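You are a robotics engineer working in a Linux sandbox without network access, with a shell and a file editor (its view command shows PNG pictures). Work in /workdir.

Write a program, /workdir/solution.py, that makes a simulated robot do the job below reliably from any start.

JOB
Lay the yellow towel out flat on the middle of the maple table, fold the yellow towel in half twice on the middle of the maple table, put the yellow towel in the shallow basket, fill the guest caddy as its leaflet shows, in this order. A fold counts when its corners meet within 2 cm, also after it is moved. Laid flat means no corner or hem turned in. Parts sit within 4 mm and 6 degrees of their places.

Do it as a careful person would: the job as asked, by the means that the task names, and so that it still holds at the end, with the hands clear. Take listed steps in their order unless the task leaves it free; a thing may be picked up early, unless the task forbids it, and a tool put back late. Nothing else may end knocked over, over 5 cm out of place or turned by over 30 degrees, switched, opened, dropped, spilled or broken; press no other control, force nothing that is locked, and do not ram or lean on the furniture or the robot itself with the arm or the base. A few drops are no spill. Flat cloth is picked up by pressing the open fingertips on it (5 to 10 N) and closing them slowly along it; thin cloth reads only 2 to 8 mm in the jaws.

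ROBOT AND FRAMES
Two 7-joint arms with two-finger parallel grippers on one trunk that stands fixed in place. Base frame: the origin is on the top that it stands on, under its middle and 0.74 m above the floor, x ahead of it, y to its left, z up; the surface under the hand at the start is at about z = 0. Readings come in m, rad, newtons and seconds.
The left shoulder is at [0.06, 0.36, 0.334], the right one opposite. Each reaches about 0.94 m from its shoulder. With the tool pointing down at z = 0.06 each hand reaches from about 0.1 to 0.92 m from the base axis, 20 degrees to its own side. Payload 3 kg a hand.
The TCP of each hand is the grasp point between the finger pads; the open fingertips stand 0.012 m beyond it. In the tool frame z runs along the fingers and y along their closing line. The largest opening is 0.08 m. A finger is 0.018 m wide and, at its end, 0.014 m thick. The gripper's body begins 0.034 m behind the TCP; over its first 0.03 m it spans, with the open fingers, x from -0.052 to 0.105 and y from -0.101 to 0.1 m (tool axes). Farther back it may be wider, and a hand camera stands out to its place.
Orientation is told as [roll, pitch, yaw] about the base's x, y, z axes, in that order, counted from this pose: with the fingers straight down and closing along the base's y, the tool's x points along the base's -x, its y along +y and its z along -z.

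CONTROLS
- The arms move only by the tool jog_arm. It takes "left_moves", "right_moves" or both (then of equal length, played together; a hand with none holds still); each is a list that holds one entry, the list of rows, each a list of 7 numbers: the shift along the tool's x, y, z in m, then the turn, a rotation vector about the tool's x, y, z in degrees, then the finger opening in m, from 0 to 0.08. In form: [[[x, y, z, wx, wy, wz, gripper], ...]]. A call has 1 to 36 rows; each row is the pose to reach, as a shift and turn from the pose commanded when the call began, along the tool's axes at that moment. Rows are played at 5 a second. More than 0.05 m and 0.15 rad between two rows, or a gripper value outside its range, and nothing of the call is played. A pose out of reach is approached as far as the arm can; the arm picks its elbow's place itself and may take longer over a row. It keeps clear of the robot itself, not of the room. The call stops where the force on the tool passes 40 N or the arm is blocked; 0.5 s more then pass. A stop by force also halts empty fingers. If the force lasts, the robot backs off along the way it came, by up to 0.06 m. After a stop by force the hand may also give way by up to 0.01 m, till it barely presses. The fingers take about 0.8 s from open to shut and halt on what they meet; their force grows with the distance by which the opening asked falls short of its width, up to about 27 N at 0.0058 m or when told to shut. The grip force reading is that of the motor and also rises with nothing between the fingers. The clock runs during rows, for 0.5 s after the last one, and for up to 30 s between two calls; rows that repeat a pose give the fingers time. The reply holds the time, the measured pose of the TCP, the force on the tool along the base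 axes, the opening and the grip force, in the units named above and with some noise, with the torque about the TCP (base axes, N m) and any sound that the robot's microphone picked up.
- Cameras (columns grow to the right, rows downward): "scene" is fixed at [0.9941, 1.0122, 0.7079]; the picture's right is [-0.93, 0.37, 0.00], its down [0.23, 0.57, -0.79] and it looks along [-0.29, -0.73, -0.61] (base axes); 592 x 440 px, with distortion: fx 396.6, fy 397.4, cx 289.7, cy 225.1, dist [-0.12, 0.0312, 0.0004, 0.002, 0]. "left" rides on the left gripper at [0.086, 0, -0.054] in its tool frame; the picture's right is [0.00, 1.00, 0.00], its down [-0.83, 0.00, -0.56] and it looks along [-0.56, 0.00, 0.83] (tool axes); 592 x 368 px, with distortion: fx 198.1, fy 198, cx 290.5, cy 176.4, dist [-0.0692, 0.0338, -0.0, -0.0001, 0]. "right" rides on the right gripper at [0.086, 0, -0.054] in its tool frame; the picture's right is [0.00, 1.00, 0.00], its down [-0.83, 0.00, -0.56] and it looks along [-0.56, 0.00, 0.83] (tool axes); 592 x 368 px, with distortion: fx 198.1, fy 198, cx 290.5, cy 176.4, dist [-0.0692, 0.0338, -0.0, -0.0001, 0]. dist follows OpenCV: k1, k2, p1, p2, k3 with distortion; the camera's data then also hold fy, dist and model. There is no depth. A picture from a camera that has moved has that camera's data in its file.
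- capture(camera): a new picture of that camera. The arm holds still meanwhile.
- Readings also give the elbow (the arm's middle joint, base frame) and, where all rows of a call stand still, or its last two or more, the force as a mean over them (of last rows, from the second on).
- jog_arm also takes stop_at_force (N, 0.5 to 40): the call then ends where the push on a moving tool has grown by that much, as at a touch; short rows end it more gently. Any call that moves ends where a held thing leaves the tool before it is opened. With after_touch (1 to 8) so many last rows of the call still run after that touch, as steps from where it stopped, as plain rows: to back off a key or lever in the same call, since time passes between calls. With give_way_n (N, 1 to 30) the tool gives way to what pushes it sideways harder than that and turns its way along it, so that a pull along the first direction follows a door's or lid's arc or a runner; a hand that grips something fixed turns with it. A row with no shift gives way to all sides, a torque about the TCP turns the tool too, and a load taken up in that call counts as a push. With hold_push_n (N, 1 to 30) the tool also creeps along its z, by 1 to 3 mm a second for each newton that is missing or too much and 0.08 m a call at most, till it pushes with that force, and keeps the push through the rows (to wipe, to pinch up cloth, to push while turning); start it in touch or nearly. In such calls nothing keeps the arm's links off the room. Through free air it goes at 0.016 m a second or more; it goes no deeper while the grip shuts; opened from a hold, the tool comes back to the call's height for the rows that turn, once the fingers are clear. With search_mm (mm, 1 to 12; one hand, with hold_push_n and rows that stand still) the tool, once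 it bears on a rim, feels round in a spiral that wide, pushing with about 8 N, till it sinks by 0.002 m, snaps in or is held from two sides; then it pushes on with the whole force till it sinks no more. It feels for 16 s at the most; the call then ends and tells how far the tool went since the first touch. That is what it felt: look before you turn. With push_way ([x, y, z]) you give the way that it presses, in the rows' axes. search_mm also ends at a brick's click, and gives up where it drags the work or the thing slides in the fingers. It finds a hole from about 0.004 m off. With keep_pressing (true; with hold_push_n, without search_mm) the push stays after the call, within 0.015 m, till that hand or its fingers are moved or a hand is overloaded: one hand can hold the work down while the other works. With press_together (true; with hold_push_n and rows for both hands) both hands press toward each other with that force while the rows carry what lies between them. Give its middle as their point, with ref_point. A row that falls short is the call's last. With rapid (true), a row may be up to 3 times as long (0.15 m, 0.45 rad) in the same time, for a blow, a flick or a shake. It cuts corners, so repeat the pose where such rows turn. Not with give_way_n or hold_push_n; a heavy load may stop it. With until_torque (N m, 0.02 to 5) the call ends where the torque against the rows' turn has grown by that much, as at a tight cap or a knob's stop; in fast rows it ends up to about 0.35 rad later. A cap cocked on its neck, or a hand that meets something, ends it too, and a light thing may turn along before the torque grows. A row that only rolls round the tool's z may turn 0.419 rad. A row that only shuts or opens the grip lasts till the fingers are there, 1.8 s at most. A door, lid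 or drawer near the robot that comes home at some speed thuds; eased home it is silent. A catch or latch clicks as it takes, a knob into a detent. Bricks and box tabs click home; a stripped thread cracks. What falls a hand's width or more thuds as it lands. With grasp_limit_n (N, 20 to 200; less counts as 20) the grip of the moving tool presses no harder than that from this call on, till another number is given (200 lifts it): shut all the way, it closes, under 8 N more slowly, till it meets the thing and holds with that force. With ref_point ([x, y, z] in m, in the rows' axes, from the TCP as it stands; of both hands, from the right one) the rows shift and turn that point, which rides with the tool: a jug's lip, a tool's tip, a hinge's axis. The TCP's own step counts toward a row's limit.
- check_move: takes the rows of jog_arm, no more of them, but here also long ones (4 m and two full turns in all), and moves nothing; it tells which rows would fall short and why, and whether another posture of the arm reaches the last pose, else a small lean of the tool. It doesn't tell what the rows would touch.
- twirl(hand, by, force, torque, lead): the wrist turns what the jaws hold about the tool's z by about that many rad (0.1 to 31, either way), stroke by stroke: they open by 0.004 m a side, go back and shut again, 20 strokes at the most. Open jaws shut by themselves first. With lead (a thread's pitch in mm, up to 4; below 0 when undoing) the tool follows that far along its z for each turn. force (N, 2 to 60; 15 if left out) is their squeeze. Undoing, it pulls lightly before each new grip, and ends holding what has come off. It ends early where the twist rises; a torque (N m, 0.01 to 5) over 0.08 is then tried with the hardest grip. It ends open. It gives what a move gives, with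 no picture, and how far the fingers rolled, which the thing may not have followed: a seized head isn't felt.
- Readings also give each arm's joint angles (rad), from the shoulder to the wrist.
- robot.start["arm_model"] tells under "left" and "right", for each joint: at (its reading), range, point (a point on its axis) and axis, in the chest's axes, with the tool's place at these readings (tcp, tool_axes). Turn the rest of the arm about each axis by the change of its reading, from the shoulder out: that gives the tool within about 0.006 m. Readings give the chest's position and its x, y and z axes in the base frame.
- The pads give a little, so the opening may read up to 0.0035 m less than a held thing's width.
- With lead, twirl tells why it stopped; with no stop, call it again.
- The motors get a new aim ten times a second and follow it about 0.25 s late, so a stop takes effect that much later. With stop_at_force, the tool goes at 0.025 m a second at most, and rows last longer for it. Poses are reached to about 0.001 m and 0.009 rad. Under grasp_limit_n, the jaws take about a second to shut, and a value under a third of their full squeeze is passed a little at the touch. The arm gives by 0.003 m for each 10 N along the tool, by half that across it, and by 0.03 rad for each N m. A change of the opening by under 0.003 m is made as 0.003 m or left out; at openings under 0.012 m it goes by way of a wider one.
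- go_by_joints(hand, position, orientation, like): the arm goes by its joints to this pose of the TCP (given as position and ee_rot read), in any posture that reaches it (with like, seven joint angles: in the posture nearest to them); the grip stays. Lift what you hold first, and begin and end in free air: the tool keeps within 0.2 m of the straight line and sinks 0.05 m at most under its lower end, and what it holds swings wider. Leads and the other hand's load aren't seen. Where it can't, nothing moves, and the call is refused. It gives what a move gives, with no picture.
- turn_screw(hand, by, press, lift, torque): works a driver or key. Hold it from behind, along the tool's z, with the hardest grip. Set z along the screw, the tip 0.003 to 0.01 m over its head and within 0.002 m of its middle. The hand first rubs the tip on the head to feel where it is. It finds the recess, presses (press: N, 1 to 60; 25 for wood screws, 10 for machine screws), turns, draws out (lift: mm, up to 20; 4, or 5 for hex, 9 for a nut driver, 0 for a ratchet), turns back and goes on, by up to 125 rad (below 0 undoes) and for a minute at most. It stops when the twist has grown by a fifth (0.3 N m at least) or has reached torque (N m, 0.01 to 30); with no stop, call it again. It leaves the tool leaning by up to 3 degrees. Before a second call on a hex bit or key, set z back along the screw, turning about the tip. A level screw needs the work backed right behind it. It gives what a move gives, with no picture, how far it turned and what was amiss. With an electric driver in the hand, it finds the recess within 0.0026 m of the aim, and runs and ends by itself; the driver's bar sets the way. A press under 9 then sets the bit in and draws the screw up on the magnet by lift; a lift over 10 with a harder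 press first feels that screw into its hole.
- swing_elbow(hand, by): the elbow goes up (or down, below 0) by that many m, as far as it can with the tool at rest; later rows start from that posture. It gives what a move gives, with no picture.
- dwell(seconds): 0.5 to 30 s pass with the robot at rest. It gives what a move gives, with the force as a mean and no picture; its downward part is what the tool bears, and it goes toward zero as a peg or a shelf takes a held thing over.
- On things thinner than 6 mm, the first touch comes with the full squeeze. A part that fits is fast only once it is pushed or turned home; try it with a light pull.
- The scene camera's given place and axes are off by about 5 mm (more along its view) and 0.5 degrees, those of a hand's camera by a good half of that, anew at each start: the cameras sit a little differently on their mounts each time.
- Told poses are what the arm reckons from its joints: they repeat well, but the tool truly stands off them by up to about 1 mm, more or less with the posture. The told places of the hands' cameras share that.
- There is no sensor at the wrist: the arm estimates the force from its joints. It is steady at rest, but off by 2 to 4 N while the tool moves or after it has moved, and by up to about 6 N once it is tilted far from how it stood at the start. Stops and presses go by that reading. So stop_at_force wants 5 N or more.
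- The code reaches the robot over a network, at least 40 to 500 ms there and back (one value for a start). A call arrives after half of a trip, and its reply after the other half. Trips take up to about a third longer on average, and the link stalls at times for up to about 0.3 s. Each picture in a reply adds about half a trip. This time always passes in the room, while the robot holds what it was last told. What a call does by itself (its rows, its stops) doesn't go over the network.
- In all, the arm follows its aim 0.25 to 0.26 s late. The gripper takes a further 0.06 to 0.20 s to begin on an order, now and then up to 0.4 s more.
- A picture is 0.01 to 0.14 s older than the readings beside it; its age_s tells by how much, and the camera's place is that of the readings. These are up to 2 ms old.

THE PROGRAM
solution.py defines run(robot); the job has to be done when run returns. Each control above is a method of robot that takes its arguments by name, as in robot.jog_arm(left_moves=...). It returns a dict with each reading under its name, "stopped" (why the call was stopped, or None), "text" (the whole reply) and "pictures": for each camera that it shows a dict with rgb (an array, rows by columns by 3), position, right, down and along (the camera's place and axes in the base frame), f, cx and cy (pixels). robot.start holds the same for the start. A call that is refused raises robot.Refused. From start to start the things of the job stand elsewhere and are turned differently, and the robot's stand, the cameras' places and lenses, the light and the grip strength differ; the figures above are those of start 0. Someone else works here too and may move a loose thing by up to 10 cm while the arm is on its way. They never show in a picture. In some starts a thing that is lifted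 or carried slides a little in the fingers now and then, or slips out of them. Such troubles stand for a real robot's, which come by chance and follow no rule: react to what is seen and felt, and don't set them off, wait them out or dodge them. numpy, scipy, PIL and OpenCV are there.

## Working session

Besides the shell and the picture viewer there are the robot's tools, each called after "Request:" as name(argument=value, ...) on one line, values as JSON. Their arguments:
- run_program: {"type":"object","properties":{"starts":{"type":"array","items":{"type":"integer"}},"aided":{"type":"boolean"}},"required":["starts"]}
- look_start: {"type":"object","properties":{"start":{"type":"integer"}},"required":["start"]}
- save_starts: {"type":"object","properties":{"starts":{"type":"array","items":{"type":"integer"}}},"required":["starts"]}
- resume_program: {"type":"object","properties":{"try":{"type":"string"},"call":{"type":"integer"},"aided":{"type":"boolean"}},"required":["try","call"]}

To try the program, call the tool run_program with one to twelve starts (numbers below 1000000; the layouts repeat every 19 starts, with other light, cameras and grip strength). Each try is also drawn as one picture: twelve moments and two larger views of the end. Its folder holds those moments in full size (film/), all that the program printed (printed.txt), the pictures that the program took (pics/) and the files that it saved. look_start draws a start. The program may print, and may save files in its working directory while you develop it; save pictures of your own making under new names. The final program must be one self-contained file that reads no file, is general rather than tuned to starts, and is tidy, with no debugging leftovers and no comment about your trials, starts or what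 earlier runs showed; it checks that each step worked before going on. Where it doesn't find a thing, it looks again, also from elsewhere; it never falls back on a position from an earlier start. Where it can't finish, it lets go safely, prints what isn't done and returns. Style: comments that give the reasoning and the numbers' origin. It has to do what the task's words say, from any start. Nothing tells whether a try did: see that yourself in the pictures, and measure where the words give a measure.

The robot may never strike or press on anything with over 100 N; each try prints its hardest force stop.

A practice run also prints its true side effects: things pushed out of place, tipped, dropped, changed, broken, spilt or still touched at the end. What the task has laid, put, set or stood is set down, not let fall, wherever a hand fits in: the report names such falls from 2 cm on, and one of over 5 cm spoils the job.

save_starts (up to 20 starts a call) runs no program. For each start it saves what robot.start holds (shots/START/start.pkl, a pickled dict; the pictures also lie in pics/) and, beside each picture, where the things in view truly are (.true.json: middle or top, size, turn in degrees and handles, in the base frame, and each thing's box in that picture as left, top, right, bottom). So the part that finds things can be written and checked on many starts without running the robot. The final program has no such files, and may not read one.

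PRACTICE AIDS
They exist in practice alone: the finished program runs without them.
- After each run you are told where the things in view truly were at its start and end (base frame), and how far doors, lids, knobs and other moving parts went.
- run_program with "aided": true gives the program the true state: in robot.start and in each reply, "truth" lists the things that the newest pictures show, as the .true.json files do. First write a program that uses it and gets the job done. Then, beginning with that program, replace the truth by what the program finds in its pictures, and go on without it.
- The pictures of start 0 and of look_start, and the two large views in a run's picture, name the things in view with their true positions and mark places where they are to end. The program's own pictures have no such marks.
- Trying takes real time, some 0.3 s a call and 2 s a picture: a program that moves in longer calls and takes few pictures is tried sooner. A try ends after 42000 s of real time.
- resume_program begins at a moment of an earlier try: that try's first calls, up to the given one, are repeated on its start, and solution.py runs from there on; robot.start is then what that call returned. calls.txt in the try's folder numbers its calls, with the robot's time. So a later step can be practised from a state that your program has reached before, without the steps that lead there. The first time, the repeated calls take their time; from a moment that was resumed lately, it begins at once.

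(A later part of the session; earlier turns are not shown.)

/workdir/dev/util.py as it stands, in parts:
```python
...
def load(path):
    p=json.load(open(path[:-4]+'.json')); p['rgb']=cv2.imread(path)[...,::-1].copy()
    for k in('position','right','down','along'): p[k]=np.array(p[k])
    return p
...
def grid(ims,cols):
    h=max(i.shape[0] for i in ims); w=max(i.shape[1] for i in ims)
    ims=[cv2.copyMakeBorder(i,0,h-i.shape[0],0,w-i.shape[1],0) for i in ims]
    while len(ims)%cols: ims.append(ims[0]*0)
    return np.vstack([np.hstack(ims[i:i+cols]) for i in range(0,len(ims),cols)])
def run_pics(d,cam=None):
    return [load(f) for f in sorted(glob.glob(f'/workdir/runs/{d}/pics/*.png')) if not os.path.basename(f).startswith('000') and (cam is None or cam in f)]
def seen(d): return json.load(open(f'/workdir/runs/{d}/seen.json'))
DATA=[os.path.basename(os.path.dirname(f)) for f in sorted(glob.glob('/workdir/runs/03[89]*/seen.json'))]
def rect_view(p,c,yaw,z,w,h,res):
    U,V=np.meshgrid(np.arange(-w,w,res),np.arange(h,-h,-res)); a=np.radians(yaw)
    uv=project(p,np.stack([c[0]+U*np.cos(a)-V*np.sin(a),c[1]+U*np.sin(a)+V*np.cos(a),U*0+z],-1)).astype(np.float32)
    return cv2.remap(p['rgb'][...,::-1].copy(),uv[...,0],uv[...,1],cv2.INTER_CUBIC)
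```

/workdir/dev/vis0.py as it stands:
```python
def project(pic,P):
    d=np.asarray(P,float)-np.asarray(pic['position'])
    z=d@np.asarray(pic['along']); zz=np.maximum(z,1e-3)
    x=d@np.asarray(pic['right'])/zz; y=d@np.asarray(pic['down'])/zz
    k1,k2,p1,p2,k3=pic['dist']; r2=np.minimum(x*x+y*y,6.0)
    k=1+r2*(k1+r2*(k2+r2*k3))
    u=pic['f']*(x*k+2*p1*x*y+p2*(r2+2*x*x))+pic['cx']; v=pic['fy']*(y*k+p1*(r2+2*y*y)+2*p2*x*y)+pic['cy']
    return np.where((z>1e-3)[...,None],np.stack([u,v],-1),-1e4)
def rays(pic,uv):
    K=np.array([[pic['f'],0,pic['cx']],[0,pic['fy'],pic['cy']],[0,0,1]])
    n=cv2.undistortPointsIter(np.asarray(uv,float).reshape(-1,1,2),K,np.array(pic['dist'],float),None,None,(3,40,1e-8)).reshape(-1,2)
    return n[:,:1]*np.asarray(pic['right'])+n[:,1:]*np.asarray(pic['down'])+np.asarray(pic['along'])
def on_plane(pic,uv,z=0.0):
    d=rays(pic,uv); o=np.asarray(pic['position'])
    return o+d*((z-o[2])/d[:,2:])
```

View /workdir/v/a.png

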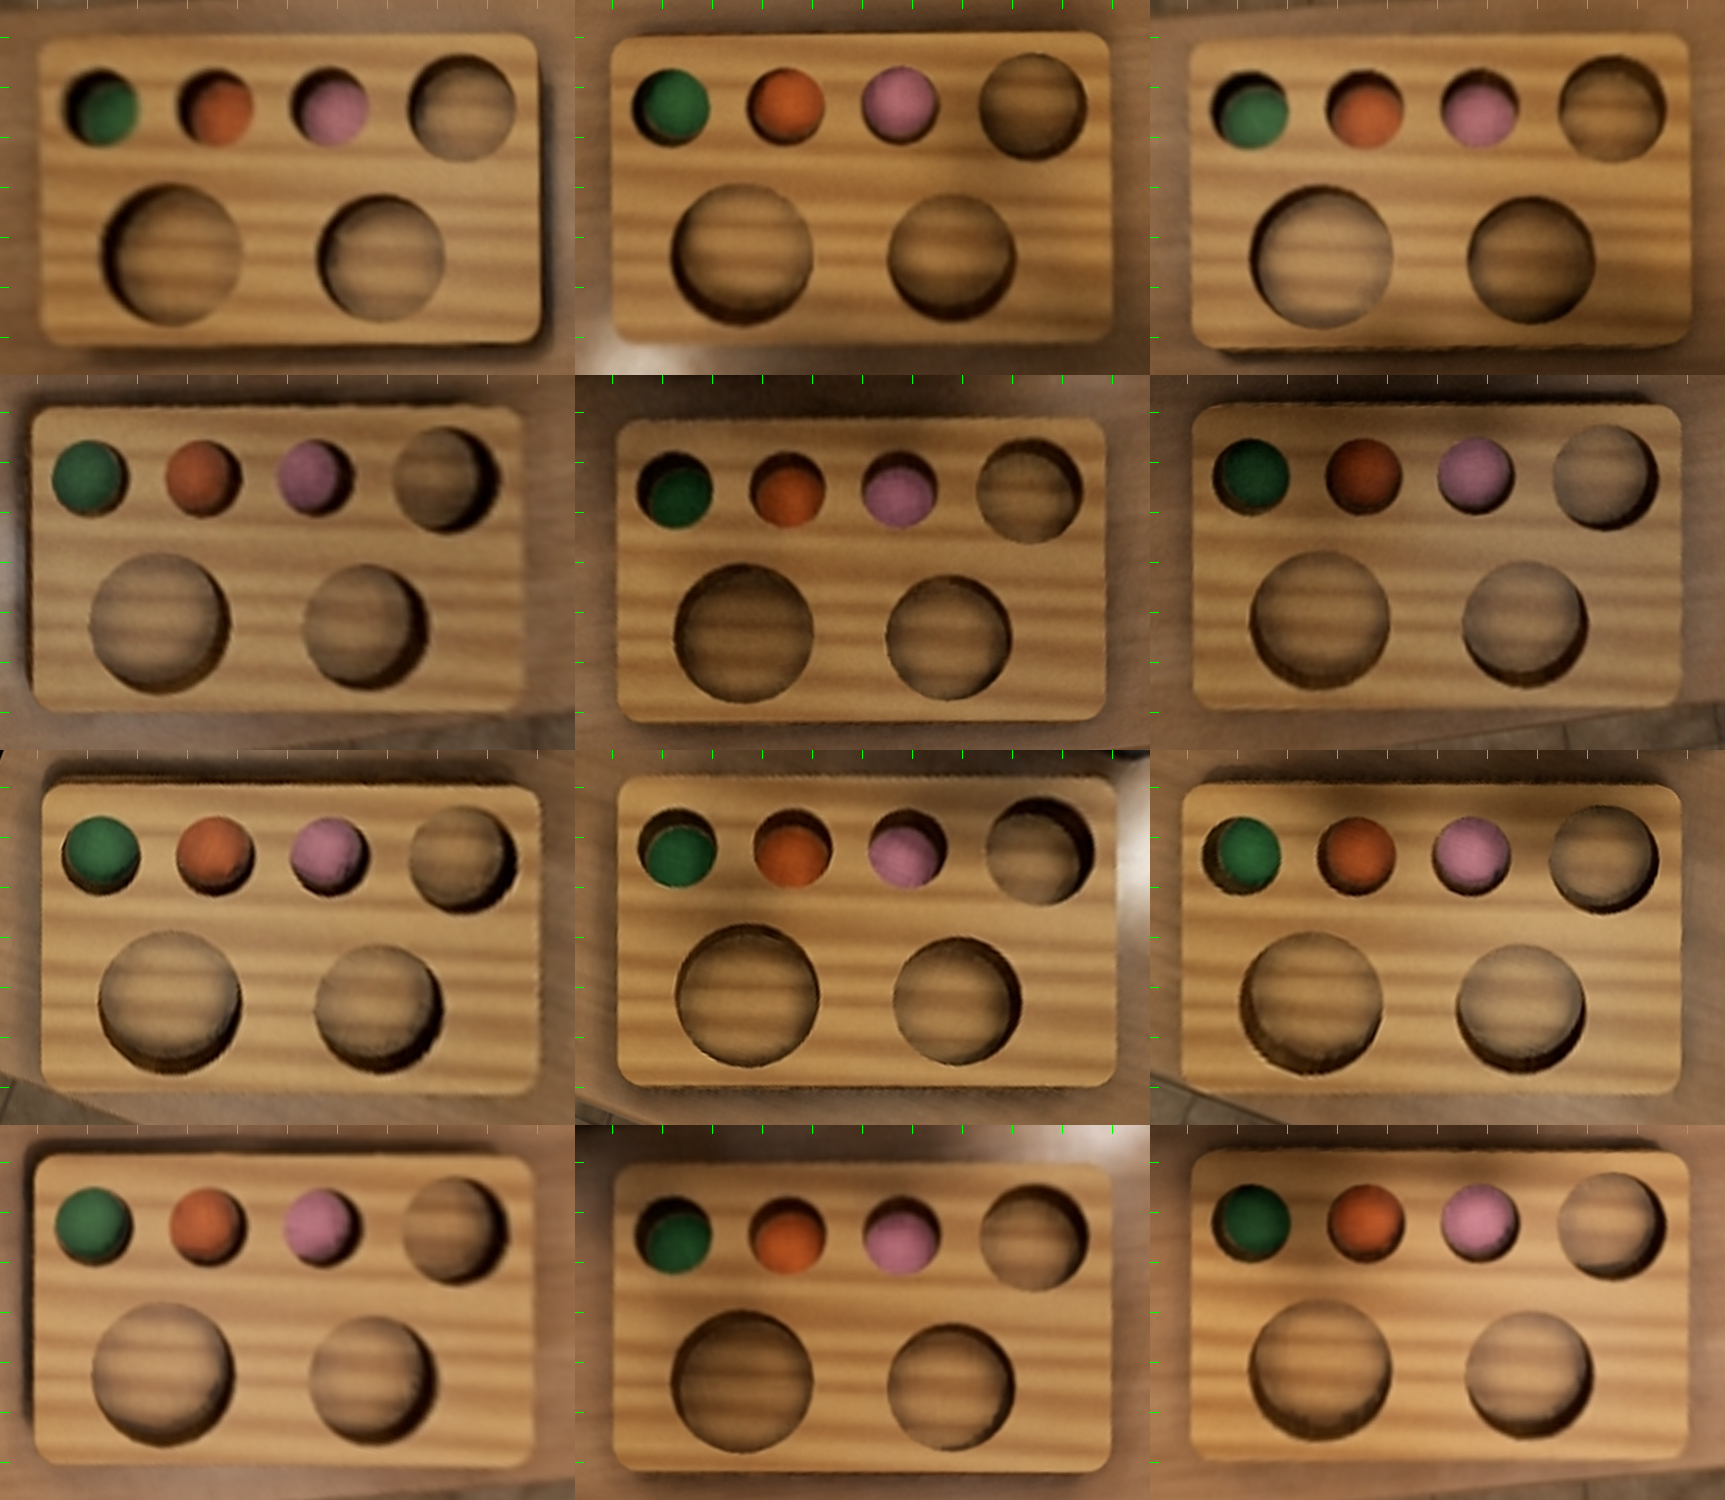

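```bash
cd /workdir/dev; cat > fit0.py <<'E'
from util import *
from scipy.spatial.transform import Rotation as Rot
from scipy import optimize, ndimage
np.set_printoptions(precision=2, suppress=True, linewidth=170)
def corrected(p,e):
    A=np.c_[p['right'],p['down'],p['along']]; B=A@Rot.from_rotvec(e[3:]).as_matrix()
    return dict(p,position=p['position']+A@e[:3],right=B[:,0],down=B[:,1],along=B[:,2])
def sample(im,uv):
    uv=uv.astype(np.float32); return cv2.remap(im,uv[...,0],uv[...,1],cv2.INTER_CUBIC,borderMode=cv2.BORDER_REPLICATE)
def lin(p):
    if 'lin' not in p: p['lin']=cv2.GaussianBlur((p['rgb']/np.float32(255))**G,(0,0),0.6)
    return p['lin']
G=1.0
def rim(p,c,r,z,reach,sign,n=48):
    a=np.arange(n)*2*np.pi/n; d=np.c_[np.cos(a),np.sin(a)]; s=np.arange(-reach,reach+1e-6,0.0001)
    P=c+(r+s)[None,:,None]*d[:,None]; uv=project(p,np.concatenate([P,P[...,:1]*0+z],-1))
    g=ndimage.gaussian_filter1d(sample(lin(p),uv),4,axis=1,order=1)
    g=sign*g.sum(-1) if sign else np.linalg.norm(g,axis=-1)*1.7
    k=(g*(1-0.5*(s/reach)**2)).argmax(1); 
    for _ in range(8):
        k=np.clip(k,1,len(s)-2); i=np.arange(n); k=k+(g[i,k+1]>g[i,k])*1-(g[i,k-1]>g[i,k])*1
    i=np.arange(n); q=uv[i,k]; ok=(k>0)&(k<len(s)-1)&(g[i,k]>0.001)&(q[:,1]>3)&(q[:,1]<225)&(q[:,0]>3)&(q[:,0]<588)
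    return q[ok]
REC=np.array([[-76,33,15.6],[-30,33,15.6],[16,33,15.6],[69,33,21.6],[-47,-26,28.4],[36.5,-27,25.6]])/1000
def R2(a): return np.array([[np.cos(a),-np.sin(a)],[np.sin(a),np.cos(a)]])
def calib(P,pose,rec=REC):
    e=np.zeros(6)
    for reach in(0.007,0.004,0.002):
        obs=[]
        for p in P:
            lin(p); q=corrected(p,e)
            pts=[rim(q,pose[:2]+R2(pose[2])@c[:2],c[2],0.015,reach,1) for c in rec]
            obs.append((np.vstack(pts),np.concatenate([[i]*len(x) for i,x in enumerate(pts)]).astype(int)))
        def res(x,full=False):
            out=[]
            for p,(uv,k) in zip(P,obs):
                w=(on_plane(corrected(p,x[3:]),uv,0.015)[:,:2]-x[:2])@R2(x[2])
                out.append((w,k) if full else np.linalg.norm(w-rec[k,:2],axis=1)-rec[k,2])
            return out if full else np.r_[np.concatenate(out),x[3:6]*0.1,x[6:]*0.05]
        s=optimize.least_squares(res,np.r_[pose,e],loss='cauchy',f_scale=reach/6,x_scale=0.001)
        pose,e=s.x[:3],s.x[3:]
    return pose,e,res(s.x,True),np.median(np.abs(s.fun))
def circ(w,c):
    return optimize.least_squares(lambda x:np.linalg.norm(w-x[:2],axis=1)-x[2],c,loss='cauchy',f_scale=0.0003,x_scale=0.001).x
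if __name__=='__main__':
    allc=[]; E={}
    for d in DATA:
        c=seen(d)['bamboo guest caddy']; P=run_pics(d,'right'); V=[P[i] for i in(1,2,3,4,7)]
        t=np.r_[c['centre'][:2],np.radians(c['yaw'])]
        pose,e,W,m=calib(V,t); E[d]=e
        w=np.vstack([x[0] for x in W]); k=np.concatenate([x[1] for x in W])
        allc.append([circ(w[k==i],REC[i]) for i in range(6)])
        per=[optimize.least_squares(lambda x:np.linalg.norm(w-x-REC[k,:2],axis=1)-REC[k,2],[0,0],loss='cauchy',f_scale=0.0003,x_scale=.001).x for w,k in W if len(k)>10]
        print(d[4:],(pose-t)*[1000,1000,57.3],e*([1000]*3+[57.3]*3),'%.2f'%(m*1000),np.linalg.norm(per,axis=1)*1000)
    print(np.mean(allc,0)*1000,np.std(allc,0).max()*1000); pickle.dump(E,open('E.pkl','wb'))
E
time python3 fit0.py
```

```text
start190 [-1.49  0.17  0.15] [ 1.42  1.22  0.49  0.2  -0.14 -0.17] 0.29 [0.04 0.22 0.36 0.2  0.19]
start191 [ 0.32 -1.01 -0.19] [-1.61  2.26 -3.2  -0.17  0.26  0.04] 0.28 [0.13 0.1  0.18 0.21 0.2 ]
start192 [-0.43  0.83 -0.64] [-0.3   0.7   5.03  0.15  0.51 -0.1 ] 0.28 [0.1  0.18 0.24 0.16 0.23]
start193 [-1.82  0.63 -0.12] [-0.9  -2.51 -1.12 -0.21  0.06 -0.33] 0.27 [0.18 0.17 0.27 0.11 0.13]
start194 [ 0.17 -0.72 -0.38] [ 1.74  0.14 -4.72 -0.05 -0.18 -0.08] 0.24 [0.18 0.27 0.08 0.25 0.13]
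start196 [-0.83  1.42 -0.16] [-3.98 -2.85  5.38  0.1   0.34 -0.16] 0.27 [0.22 0.14 0.35 0.19 0.19]
start197 [-0.78 -0.32  0.13] [ 0.57  0.54 -0.19  0.07  0.58 -0.27] 0.32 [0.2  0.17 0.27 0.22 0.43]
start198 [-0.86  1.09 -0.95] [-0.34  0.24  2.11  0.13  0.22  0.21] 0.29 [0.12 0.16 0.27 0.29 0.15]
start199 [-0.62  0.08 -0.24] [ 0.06  1.29 -1.27  0.04  0.06 -0.13] 0.30 [0.17 0.02 0.29 0.2  0.17]
start203 [-0.66 -0.95 -0.44] [ 1.9  -2.29 -0.71 -0.08 -0.08 -0.25] 0.31 [0.26 0.14 0.21 0.28 0.27]
start205 [-0.23 -0.06 -0.88] [-2.1   1.5   0.79 -0.15  0.25  0.39] 0.27 [0.07 0.2  0.18 0.12 0.18]
start206 [ 0.69 -0.11 -0.54] [ 0.82  0.8   0.76 -0.1  -0.02 -0.24] 0.27 [0.17 0.22 0.24 0.17 0.14]
start207 [-0.47 -0.27  0.01] [-2.57 -0.93  2.76  0.23  0.03 -0.1 ] 0.26 [0.09 0.04 0.17 0.17 0.06]
start214 [-0.18  0.43 -0.17] [-1.86  1.53  6.94 -0.37  0.31  0.34] 0.30 [0.06 0.23 0.32 0.14 0.23]
[[-75.83  32.73  15.72]
 [-29.88  33.03  15.77]
 [ 16.    33.44  15.84]
 [ 68.89  32.96  21.8 ]
 [-47.34 -25.86  28.75]
 [ 36.46 -27.17  25.82]] 0.07492858373194636
real	0m6.612s
user	0m10.550s
sys	0m0.218s
```

```bash
cd /workdir/dev; sed -i 's/^REC=.*/REC=np.array([[-76,33,15.8],[-30,33,15.8],[16,33,15.8],[69,32,21.8],[-48,-26,28.8],[36,-28,25.8]])\/1000/' fit0.py; python3 fit0.py | cut -c1-100 | tail -12; python3 - <<'E'
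from fit0 import *
E=pickle.load(open('E.pkl','rb')); t=[]
for d in DATA[0:2]+DATA[8:10]:
    S=seen(d); P=run_pics(d,'right')
    for i in(5,6):
        for n in('mini shampoo','mini body wash','mini lotion','votive candle','round guest dish','round guest soap','guest cup'):
            t.append(rect_view(corrected(P[i],E[d]),S[n]['centre'],0,S[n]['foot_top_z'][1],0.04,0.03,0.00035))
cv2.imwrite('../v/a.png',grid(t,7))
E
```

```text
start199 [-0.95  0.29  0.2 ] [ 0.25  1.05 -1.97 -0.03  0.02 -0.12] 0.18 [0.06 0.1  0.07 0.07 0.05]
start203 [-1.   -0.8   0.08] [ 2.11 -2.41 -1.34 -0.13 -0.11 -0.31] 0.18 [0.13 0.14 0.07 0.1  0.14]
start205 [-0.5   0.29 -0.39] [-1.98  1.32  0.26 -0.21  0.23  0.36] 0.17 [0.04 0.1  0.1  0.04 0.05]
start206 [ 0.46 -0.58 -0.08] [ 0.59  0.96  0.08 -0.1   0.04 -0.18] 0.18 [0.11 0.14 0.15 0.03 0.1 ]
start207 [-0.77  0.    0.51] [-2.38 -1.1   2.16  0.16  0.   -0.13] 0.21 [0.19 0.08 0.05 0.   0.11]
start214 [0.32 0.03 0.38] [-1.65  1.63  6.22 -0.38  0.26  0.29] 0.19 [0.02 0.12 0.16 0.03 0.07]
[[-76.04  33.    15.76]
 [-29.98  32.94  15.81]
 [ 16.    32.98  15.88]
 [ 69.02  32.03  21.86]
 [-48.01 -25.94  28.83]
 [ 35.99 -27.97  25.88]] 0.06348928289288347
```

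View /workdir/v/a.png

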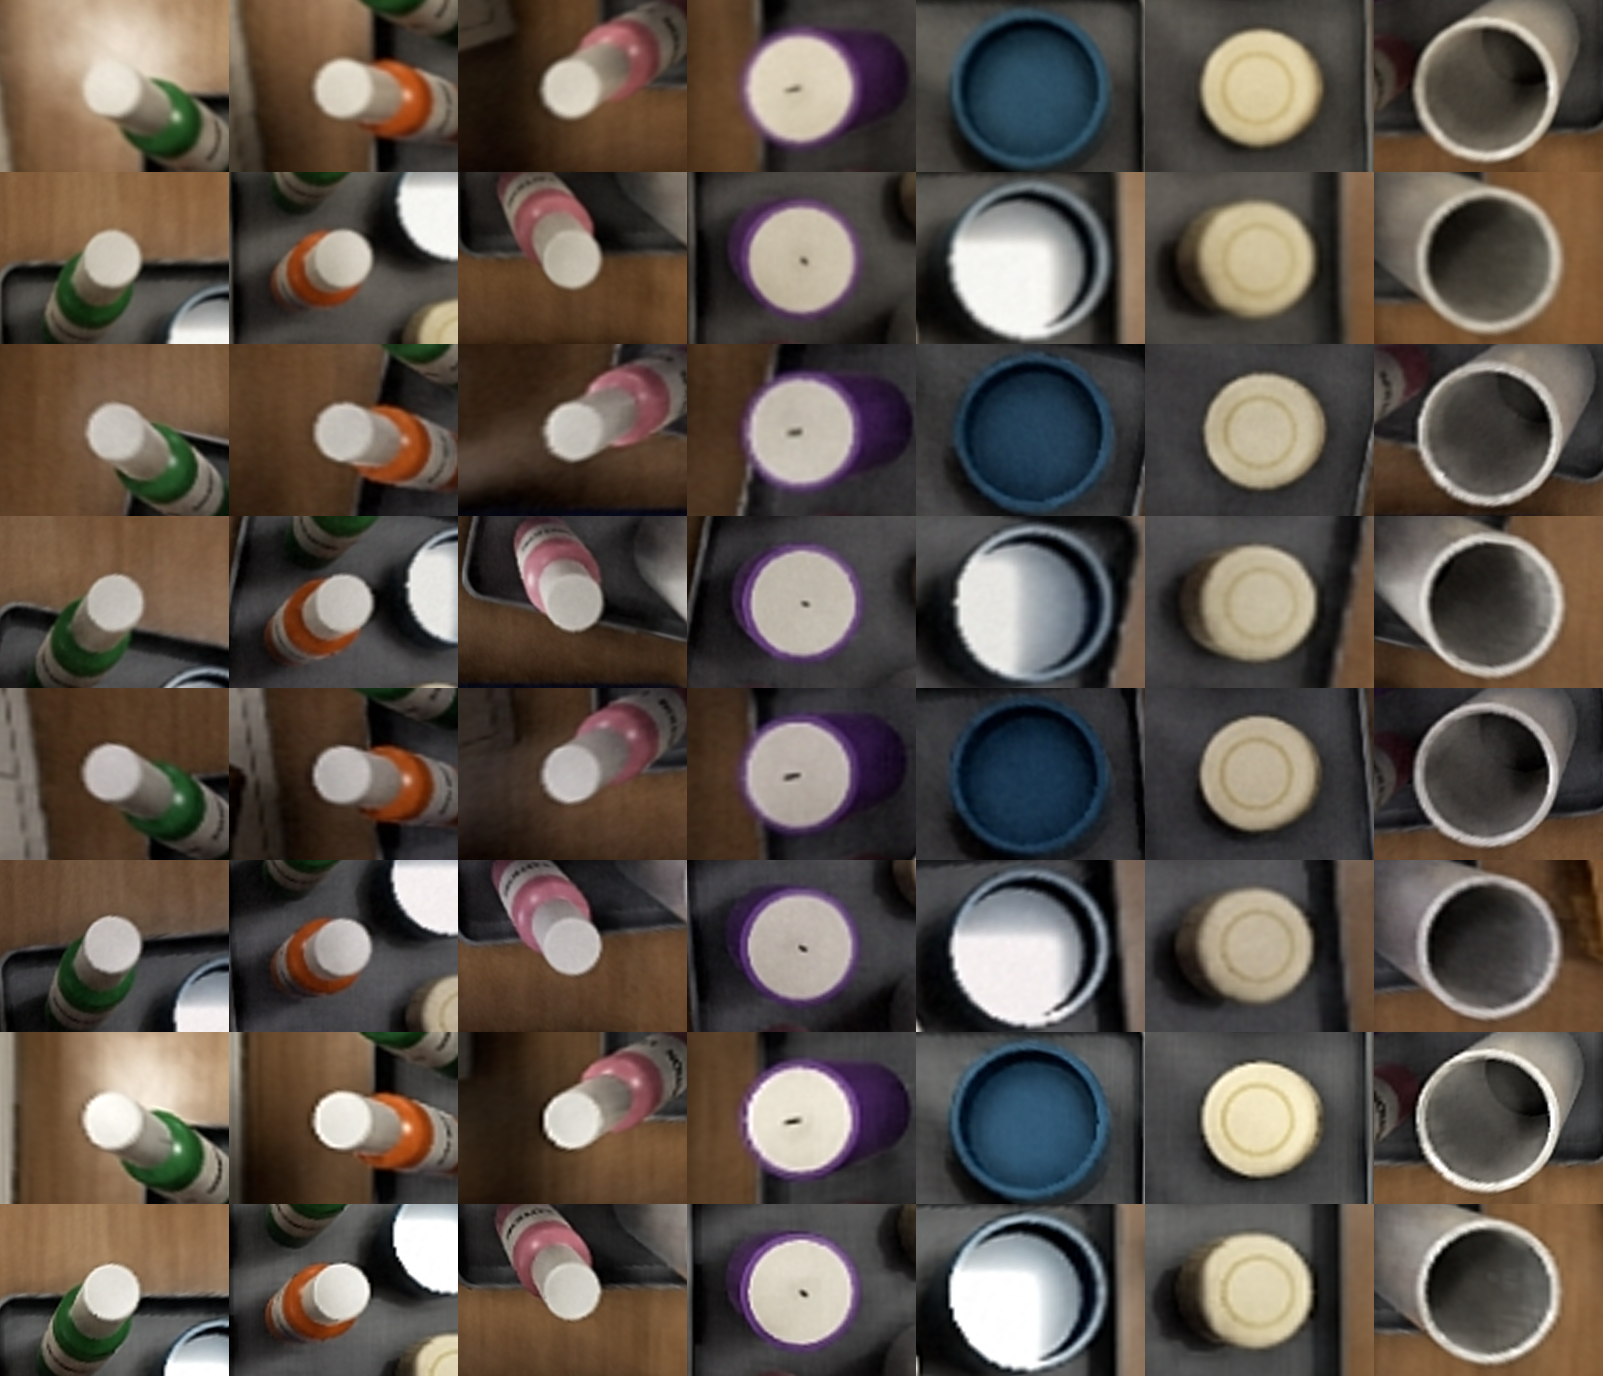

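```bash
cd /workdir/dev; cat > fit1.py <<'E'
from fit0 import *
E=pickle.load(open('E.pkl','rb'))
F=[('mini shampoo',.010,.082,-1),('mini body wash',.010,.082,-1),('mini lotion',.010,.082,-1),('votive candle',.0185,.046,-1),('round guest dish',.028,.026,0),('round guest dish',.024,.026,0),('round guest soap',.0195,.025,-1),('guest cup',.025,.074,-1),('guest cup',.022,.074,1)]
for n,r,z,sg in F:
    out=[]; dev=[]
    for d in DATA:
        S=seen(d); P=run_pics(d,'right'); V=[corrected(P[i],E[d]) for i in(2,5,6)]; x=np.r_[S[n]['centre'][:2],r,z]
        for reach in(0.002,0.0015,0.0012):
            obs=[rim(p,x[:2],x[2],x[3],reach,sg) for p in V]
            f=lambda x:np.concatenate([np.linalg.norm(on_plane(p,uv,x[3])[:,:2]-x[:2],axis=1)-x[2] for p,uv in zip(V,obs) if len(uv)])
            s=optimize.least_squares(f,x,loss='cauchy',f_scale=0.0003,x_scale=0.001); x=s.x
        out.append(np.r_[x[:2]-S[n]['centre'][:2],x[2:],np.median(abs(s.fun))]*1000)
        dev.append([np.linalg.norm(optimize.least_squares(lambda c:np.linalg.norm(on_plane(p,uv,x[3])[:,:2]-c,axis=1)-x[2],x[:2],loss='cauchy',f_scale=0.0003,x_scale=0.001).x-x[:2])*1000 if len(uv)>8 else 0 for p,uv in zip(V,obs)])
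    print(n,np.mean(out,0),np.std(out,0),np.mean(dev,0),np.max(dev,0))
E
python3 fit1.py; python3 - <<'E'
from fit0 import *
E=pickle.load(open('E.pkl','rb'))
# colours relative to the table
def LC(x): 
    l=np.log(np.asarray(x,float)+8); return np.stack([l[...,0]-l[...,1],l[...,2]-l[...,1],l[...,1]],-1)
C={}
for d in DATA:
    S=seen(d); P=run_pics(d,'right')
    for i in(0,2,5,6):
        p=corrected(P[i],E[d]); lc=LC(p['rgb'][:220]).reshape(-1,3)
        m=(lc[:,0]>0.15)&(lc[:,0]<0.6)&(lc[:,1]<-0.15)&(lc[:,1]>-0.7); T=np.median(lc[m],0); C.setdefault('table',[]).append(T)
        def at(name,xy,z):
            uv=project(p,np.array([[[*xy,z]]])); 
            if 3<uv[0,0,1]<225: C.setdefault(name,[]).append(LC(sample(p['rgb'],uv)[0,0])-T)
        for n,z,r in [('mini shampoo',.057,.014),('mini body wash',.057,.014),('mini lotion',.057,.014),('votive candle',.03,.021),('round guest dish',.026,.026),('guest cup',.074,.0235)]:
            c=np.array(S[n]['centre'][:2]); u=p['position'][:2]-c; at(n,c+r*u/np.linalg.norm(u),z)
        at('cap',S['mini lotion']['centre'][:2],.082); at('wax',np.array(S['votive candle']['centre'][:2])+[0,.008],.046); at('soap',S['round guest soap']['centre'][:2],.026)
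        c=S['bamboo guest caddy']; 
        for k,n in enumerate(('green','orange','pink')): at(n,np.array(c['centre'][:2])+R2(np.radians(c['yaw']))@REC[k,:2],0.006)
        for k in range(5): at('bamboo',np.array(c['centre'][:2])+R2(np.radians(c['yaw']))@[0.085,-0.04+k*0.008],0.015)
        at('tray',np.array(S['gray toiletry tray']['centre'][:2])+[0,0.05],0.004)
for n,v in C.items(): print('%-17s'%n,np.percentile(v,[5,50,95],axis=0).T.ravel())
E
```

```text
mini shampoo [-0.46  0.07  9.95 81.93  0.16] [0.55 0.51 0.07 0.28 0.05] [0.24 0.2  0.12] [0.36 0.39 0.42]
mini body wash [-0.33 -0.03  9.99 81.99  0.15] [0.5  0.51 0.08 0.32 0.04] [0.24 0.19 0.13] [0.4  0.38 0.39]
mini lotion [-0.04 -0.03 10.07 82.19  0.17] [0.46 0.41 0.07 0.46 0.04] [0.23 0.19 0.17] [0.51 0.44 0.26]
votive candle [-0.16 -0.07 18.36 46.85  0.12] [0.59 0.61 0.1  0.3  0.03] [0.15 0.19 0.09] [0.28 0.46 0.18]
round guest dish [-0.11  0.03 27.6  26.05  0.22] [0.64 0.49 0.11 0.35 0.02] [0.18 0.15 0.11] [0.36 0.43 0.24]
round guest dish [-0.48  0.07 24.45 25.26  0.19] [0.64 0.47 0.11 0.46 0.04] [0.24 0.14 0.39] [0.42 0.52 0.49]
round guest soap [-0.06  0.15 20.08 24.45  0.18] [0.5  0.45 0.07 0.3  0.03] [0.18 0.13 0.09] [0.37 0.31 0.16]
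guest cup [-0.27  0.05 25.1  74.68  0.17] [0.54 0.53 0.07 0.32 0.04] [0.35 0.21 0.13] [0.54 0.34 0.23]
guest cup [-0.3   0.07 21.76 74.67  0.16] [0.52 0.52 0.08 0.31 0.04] [0.29 0.22 0.11] [0.52 0.38 0.21]
table             [ 0.25  0.32  0.48 -0.48 -0.41 -0.33  4.22  4.51  4.73]
mini shampoo      [-1.16 -1.01 -0.6  -0.64 -0.4  -0.07 -0.93 -0.57 -0.24]
mini body wash    [ 0.24  0.5   0.7  -0.98 -0.55 -0.06 -0.85 -0.5  -0.21]
mini lotion       [ 0.18  0.26  0.4   0.37  0.45  0.51 -0.94 -0.41  0.09]
votive candle     [ 0.05  0.18  0.35  0.89  1.02  1.18 -1.96 -1.08 -0.68]
round guest dish  [-0.83 -0.68 -0.3   0.39  0.58  0.64 -0.4  -0.12  1.15]
guest cup         [-0.35 -0.28 -0.18  0.24  0.36  0.4   0.26  0.76  0.99]
cap               [-0.32 -0.28 -0.23  0.28  0.35  0.4   0.46  0.76  0.94]
wax               [-0.3  -0.26 -0.19  0.21  0.3   0.36  0.5   0.74  0.88]
soap              [-0.33 -0.25 -0.19  0.13  0.23  0.28  0.64  0.81  0.94]
green             [-0.92 -0.75 -0.65 -0.22 -0.11 -0.01 -0.15  0.03  0.24]
orange            [ 0.28  0.35  0.43 -0.38 -0.23 -0.13 -0.28 -0.06  0.15]
pink              [ 0.09  0.15  0.2   0.38  0.43  0.47 -0.01  0.12  0.33]
bamboo            [-0.07  0.01  0.07 -0.21 -0.12  0.05  0.14  0.32  0.47]
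tray              [-0.54 -0.26 -0.18  0.23  0.35  0.6  -1.99 -1.3   0.74]
```

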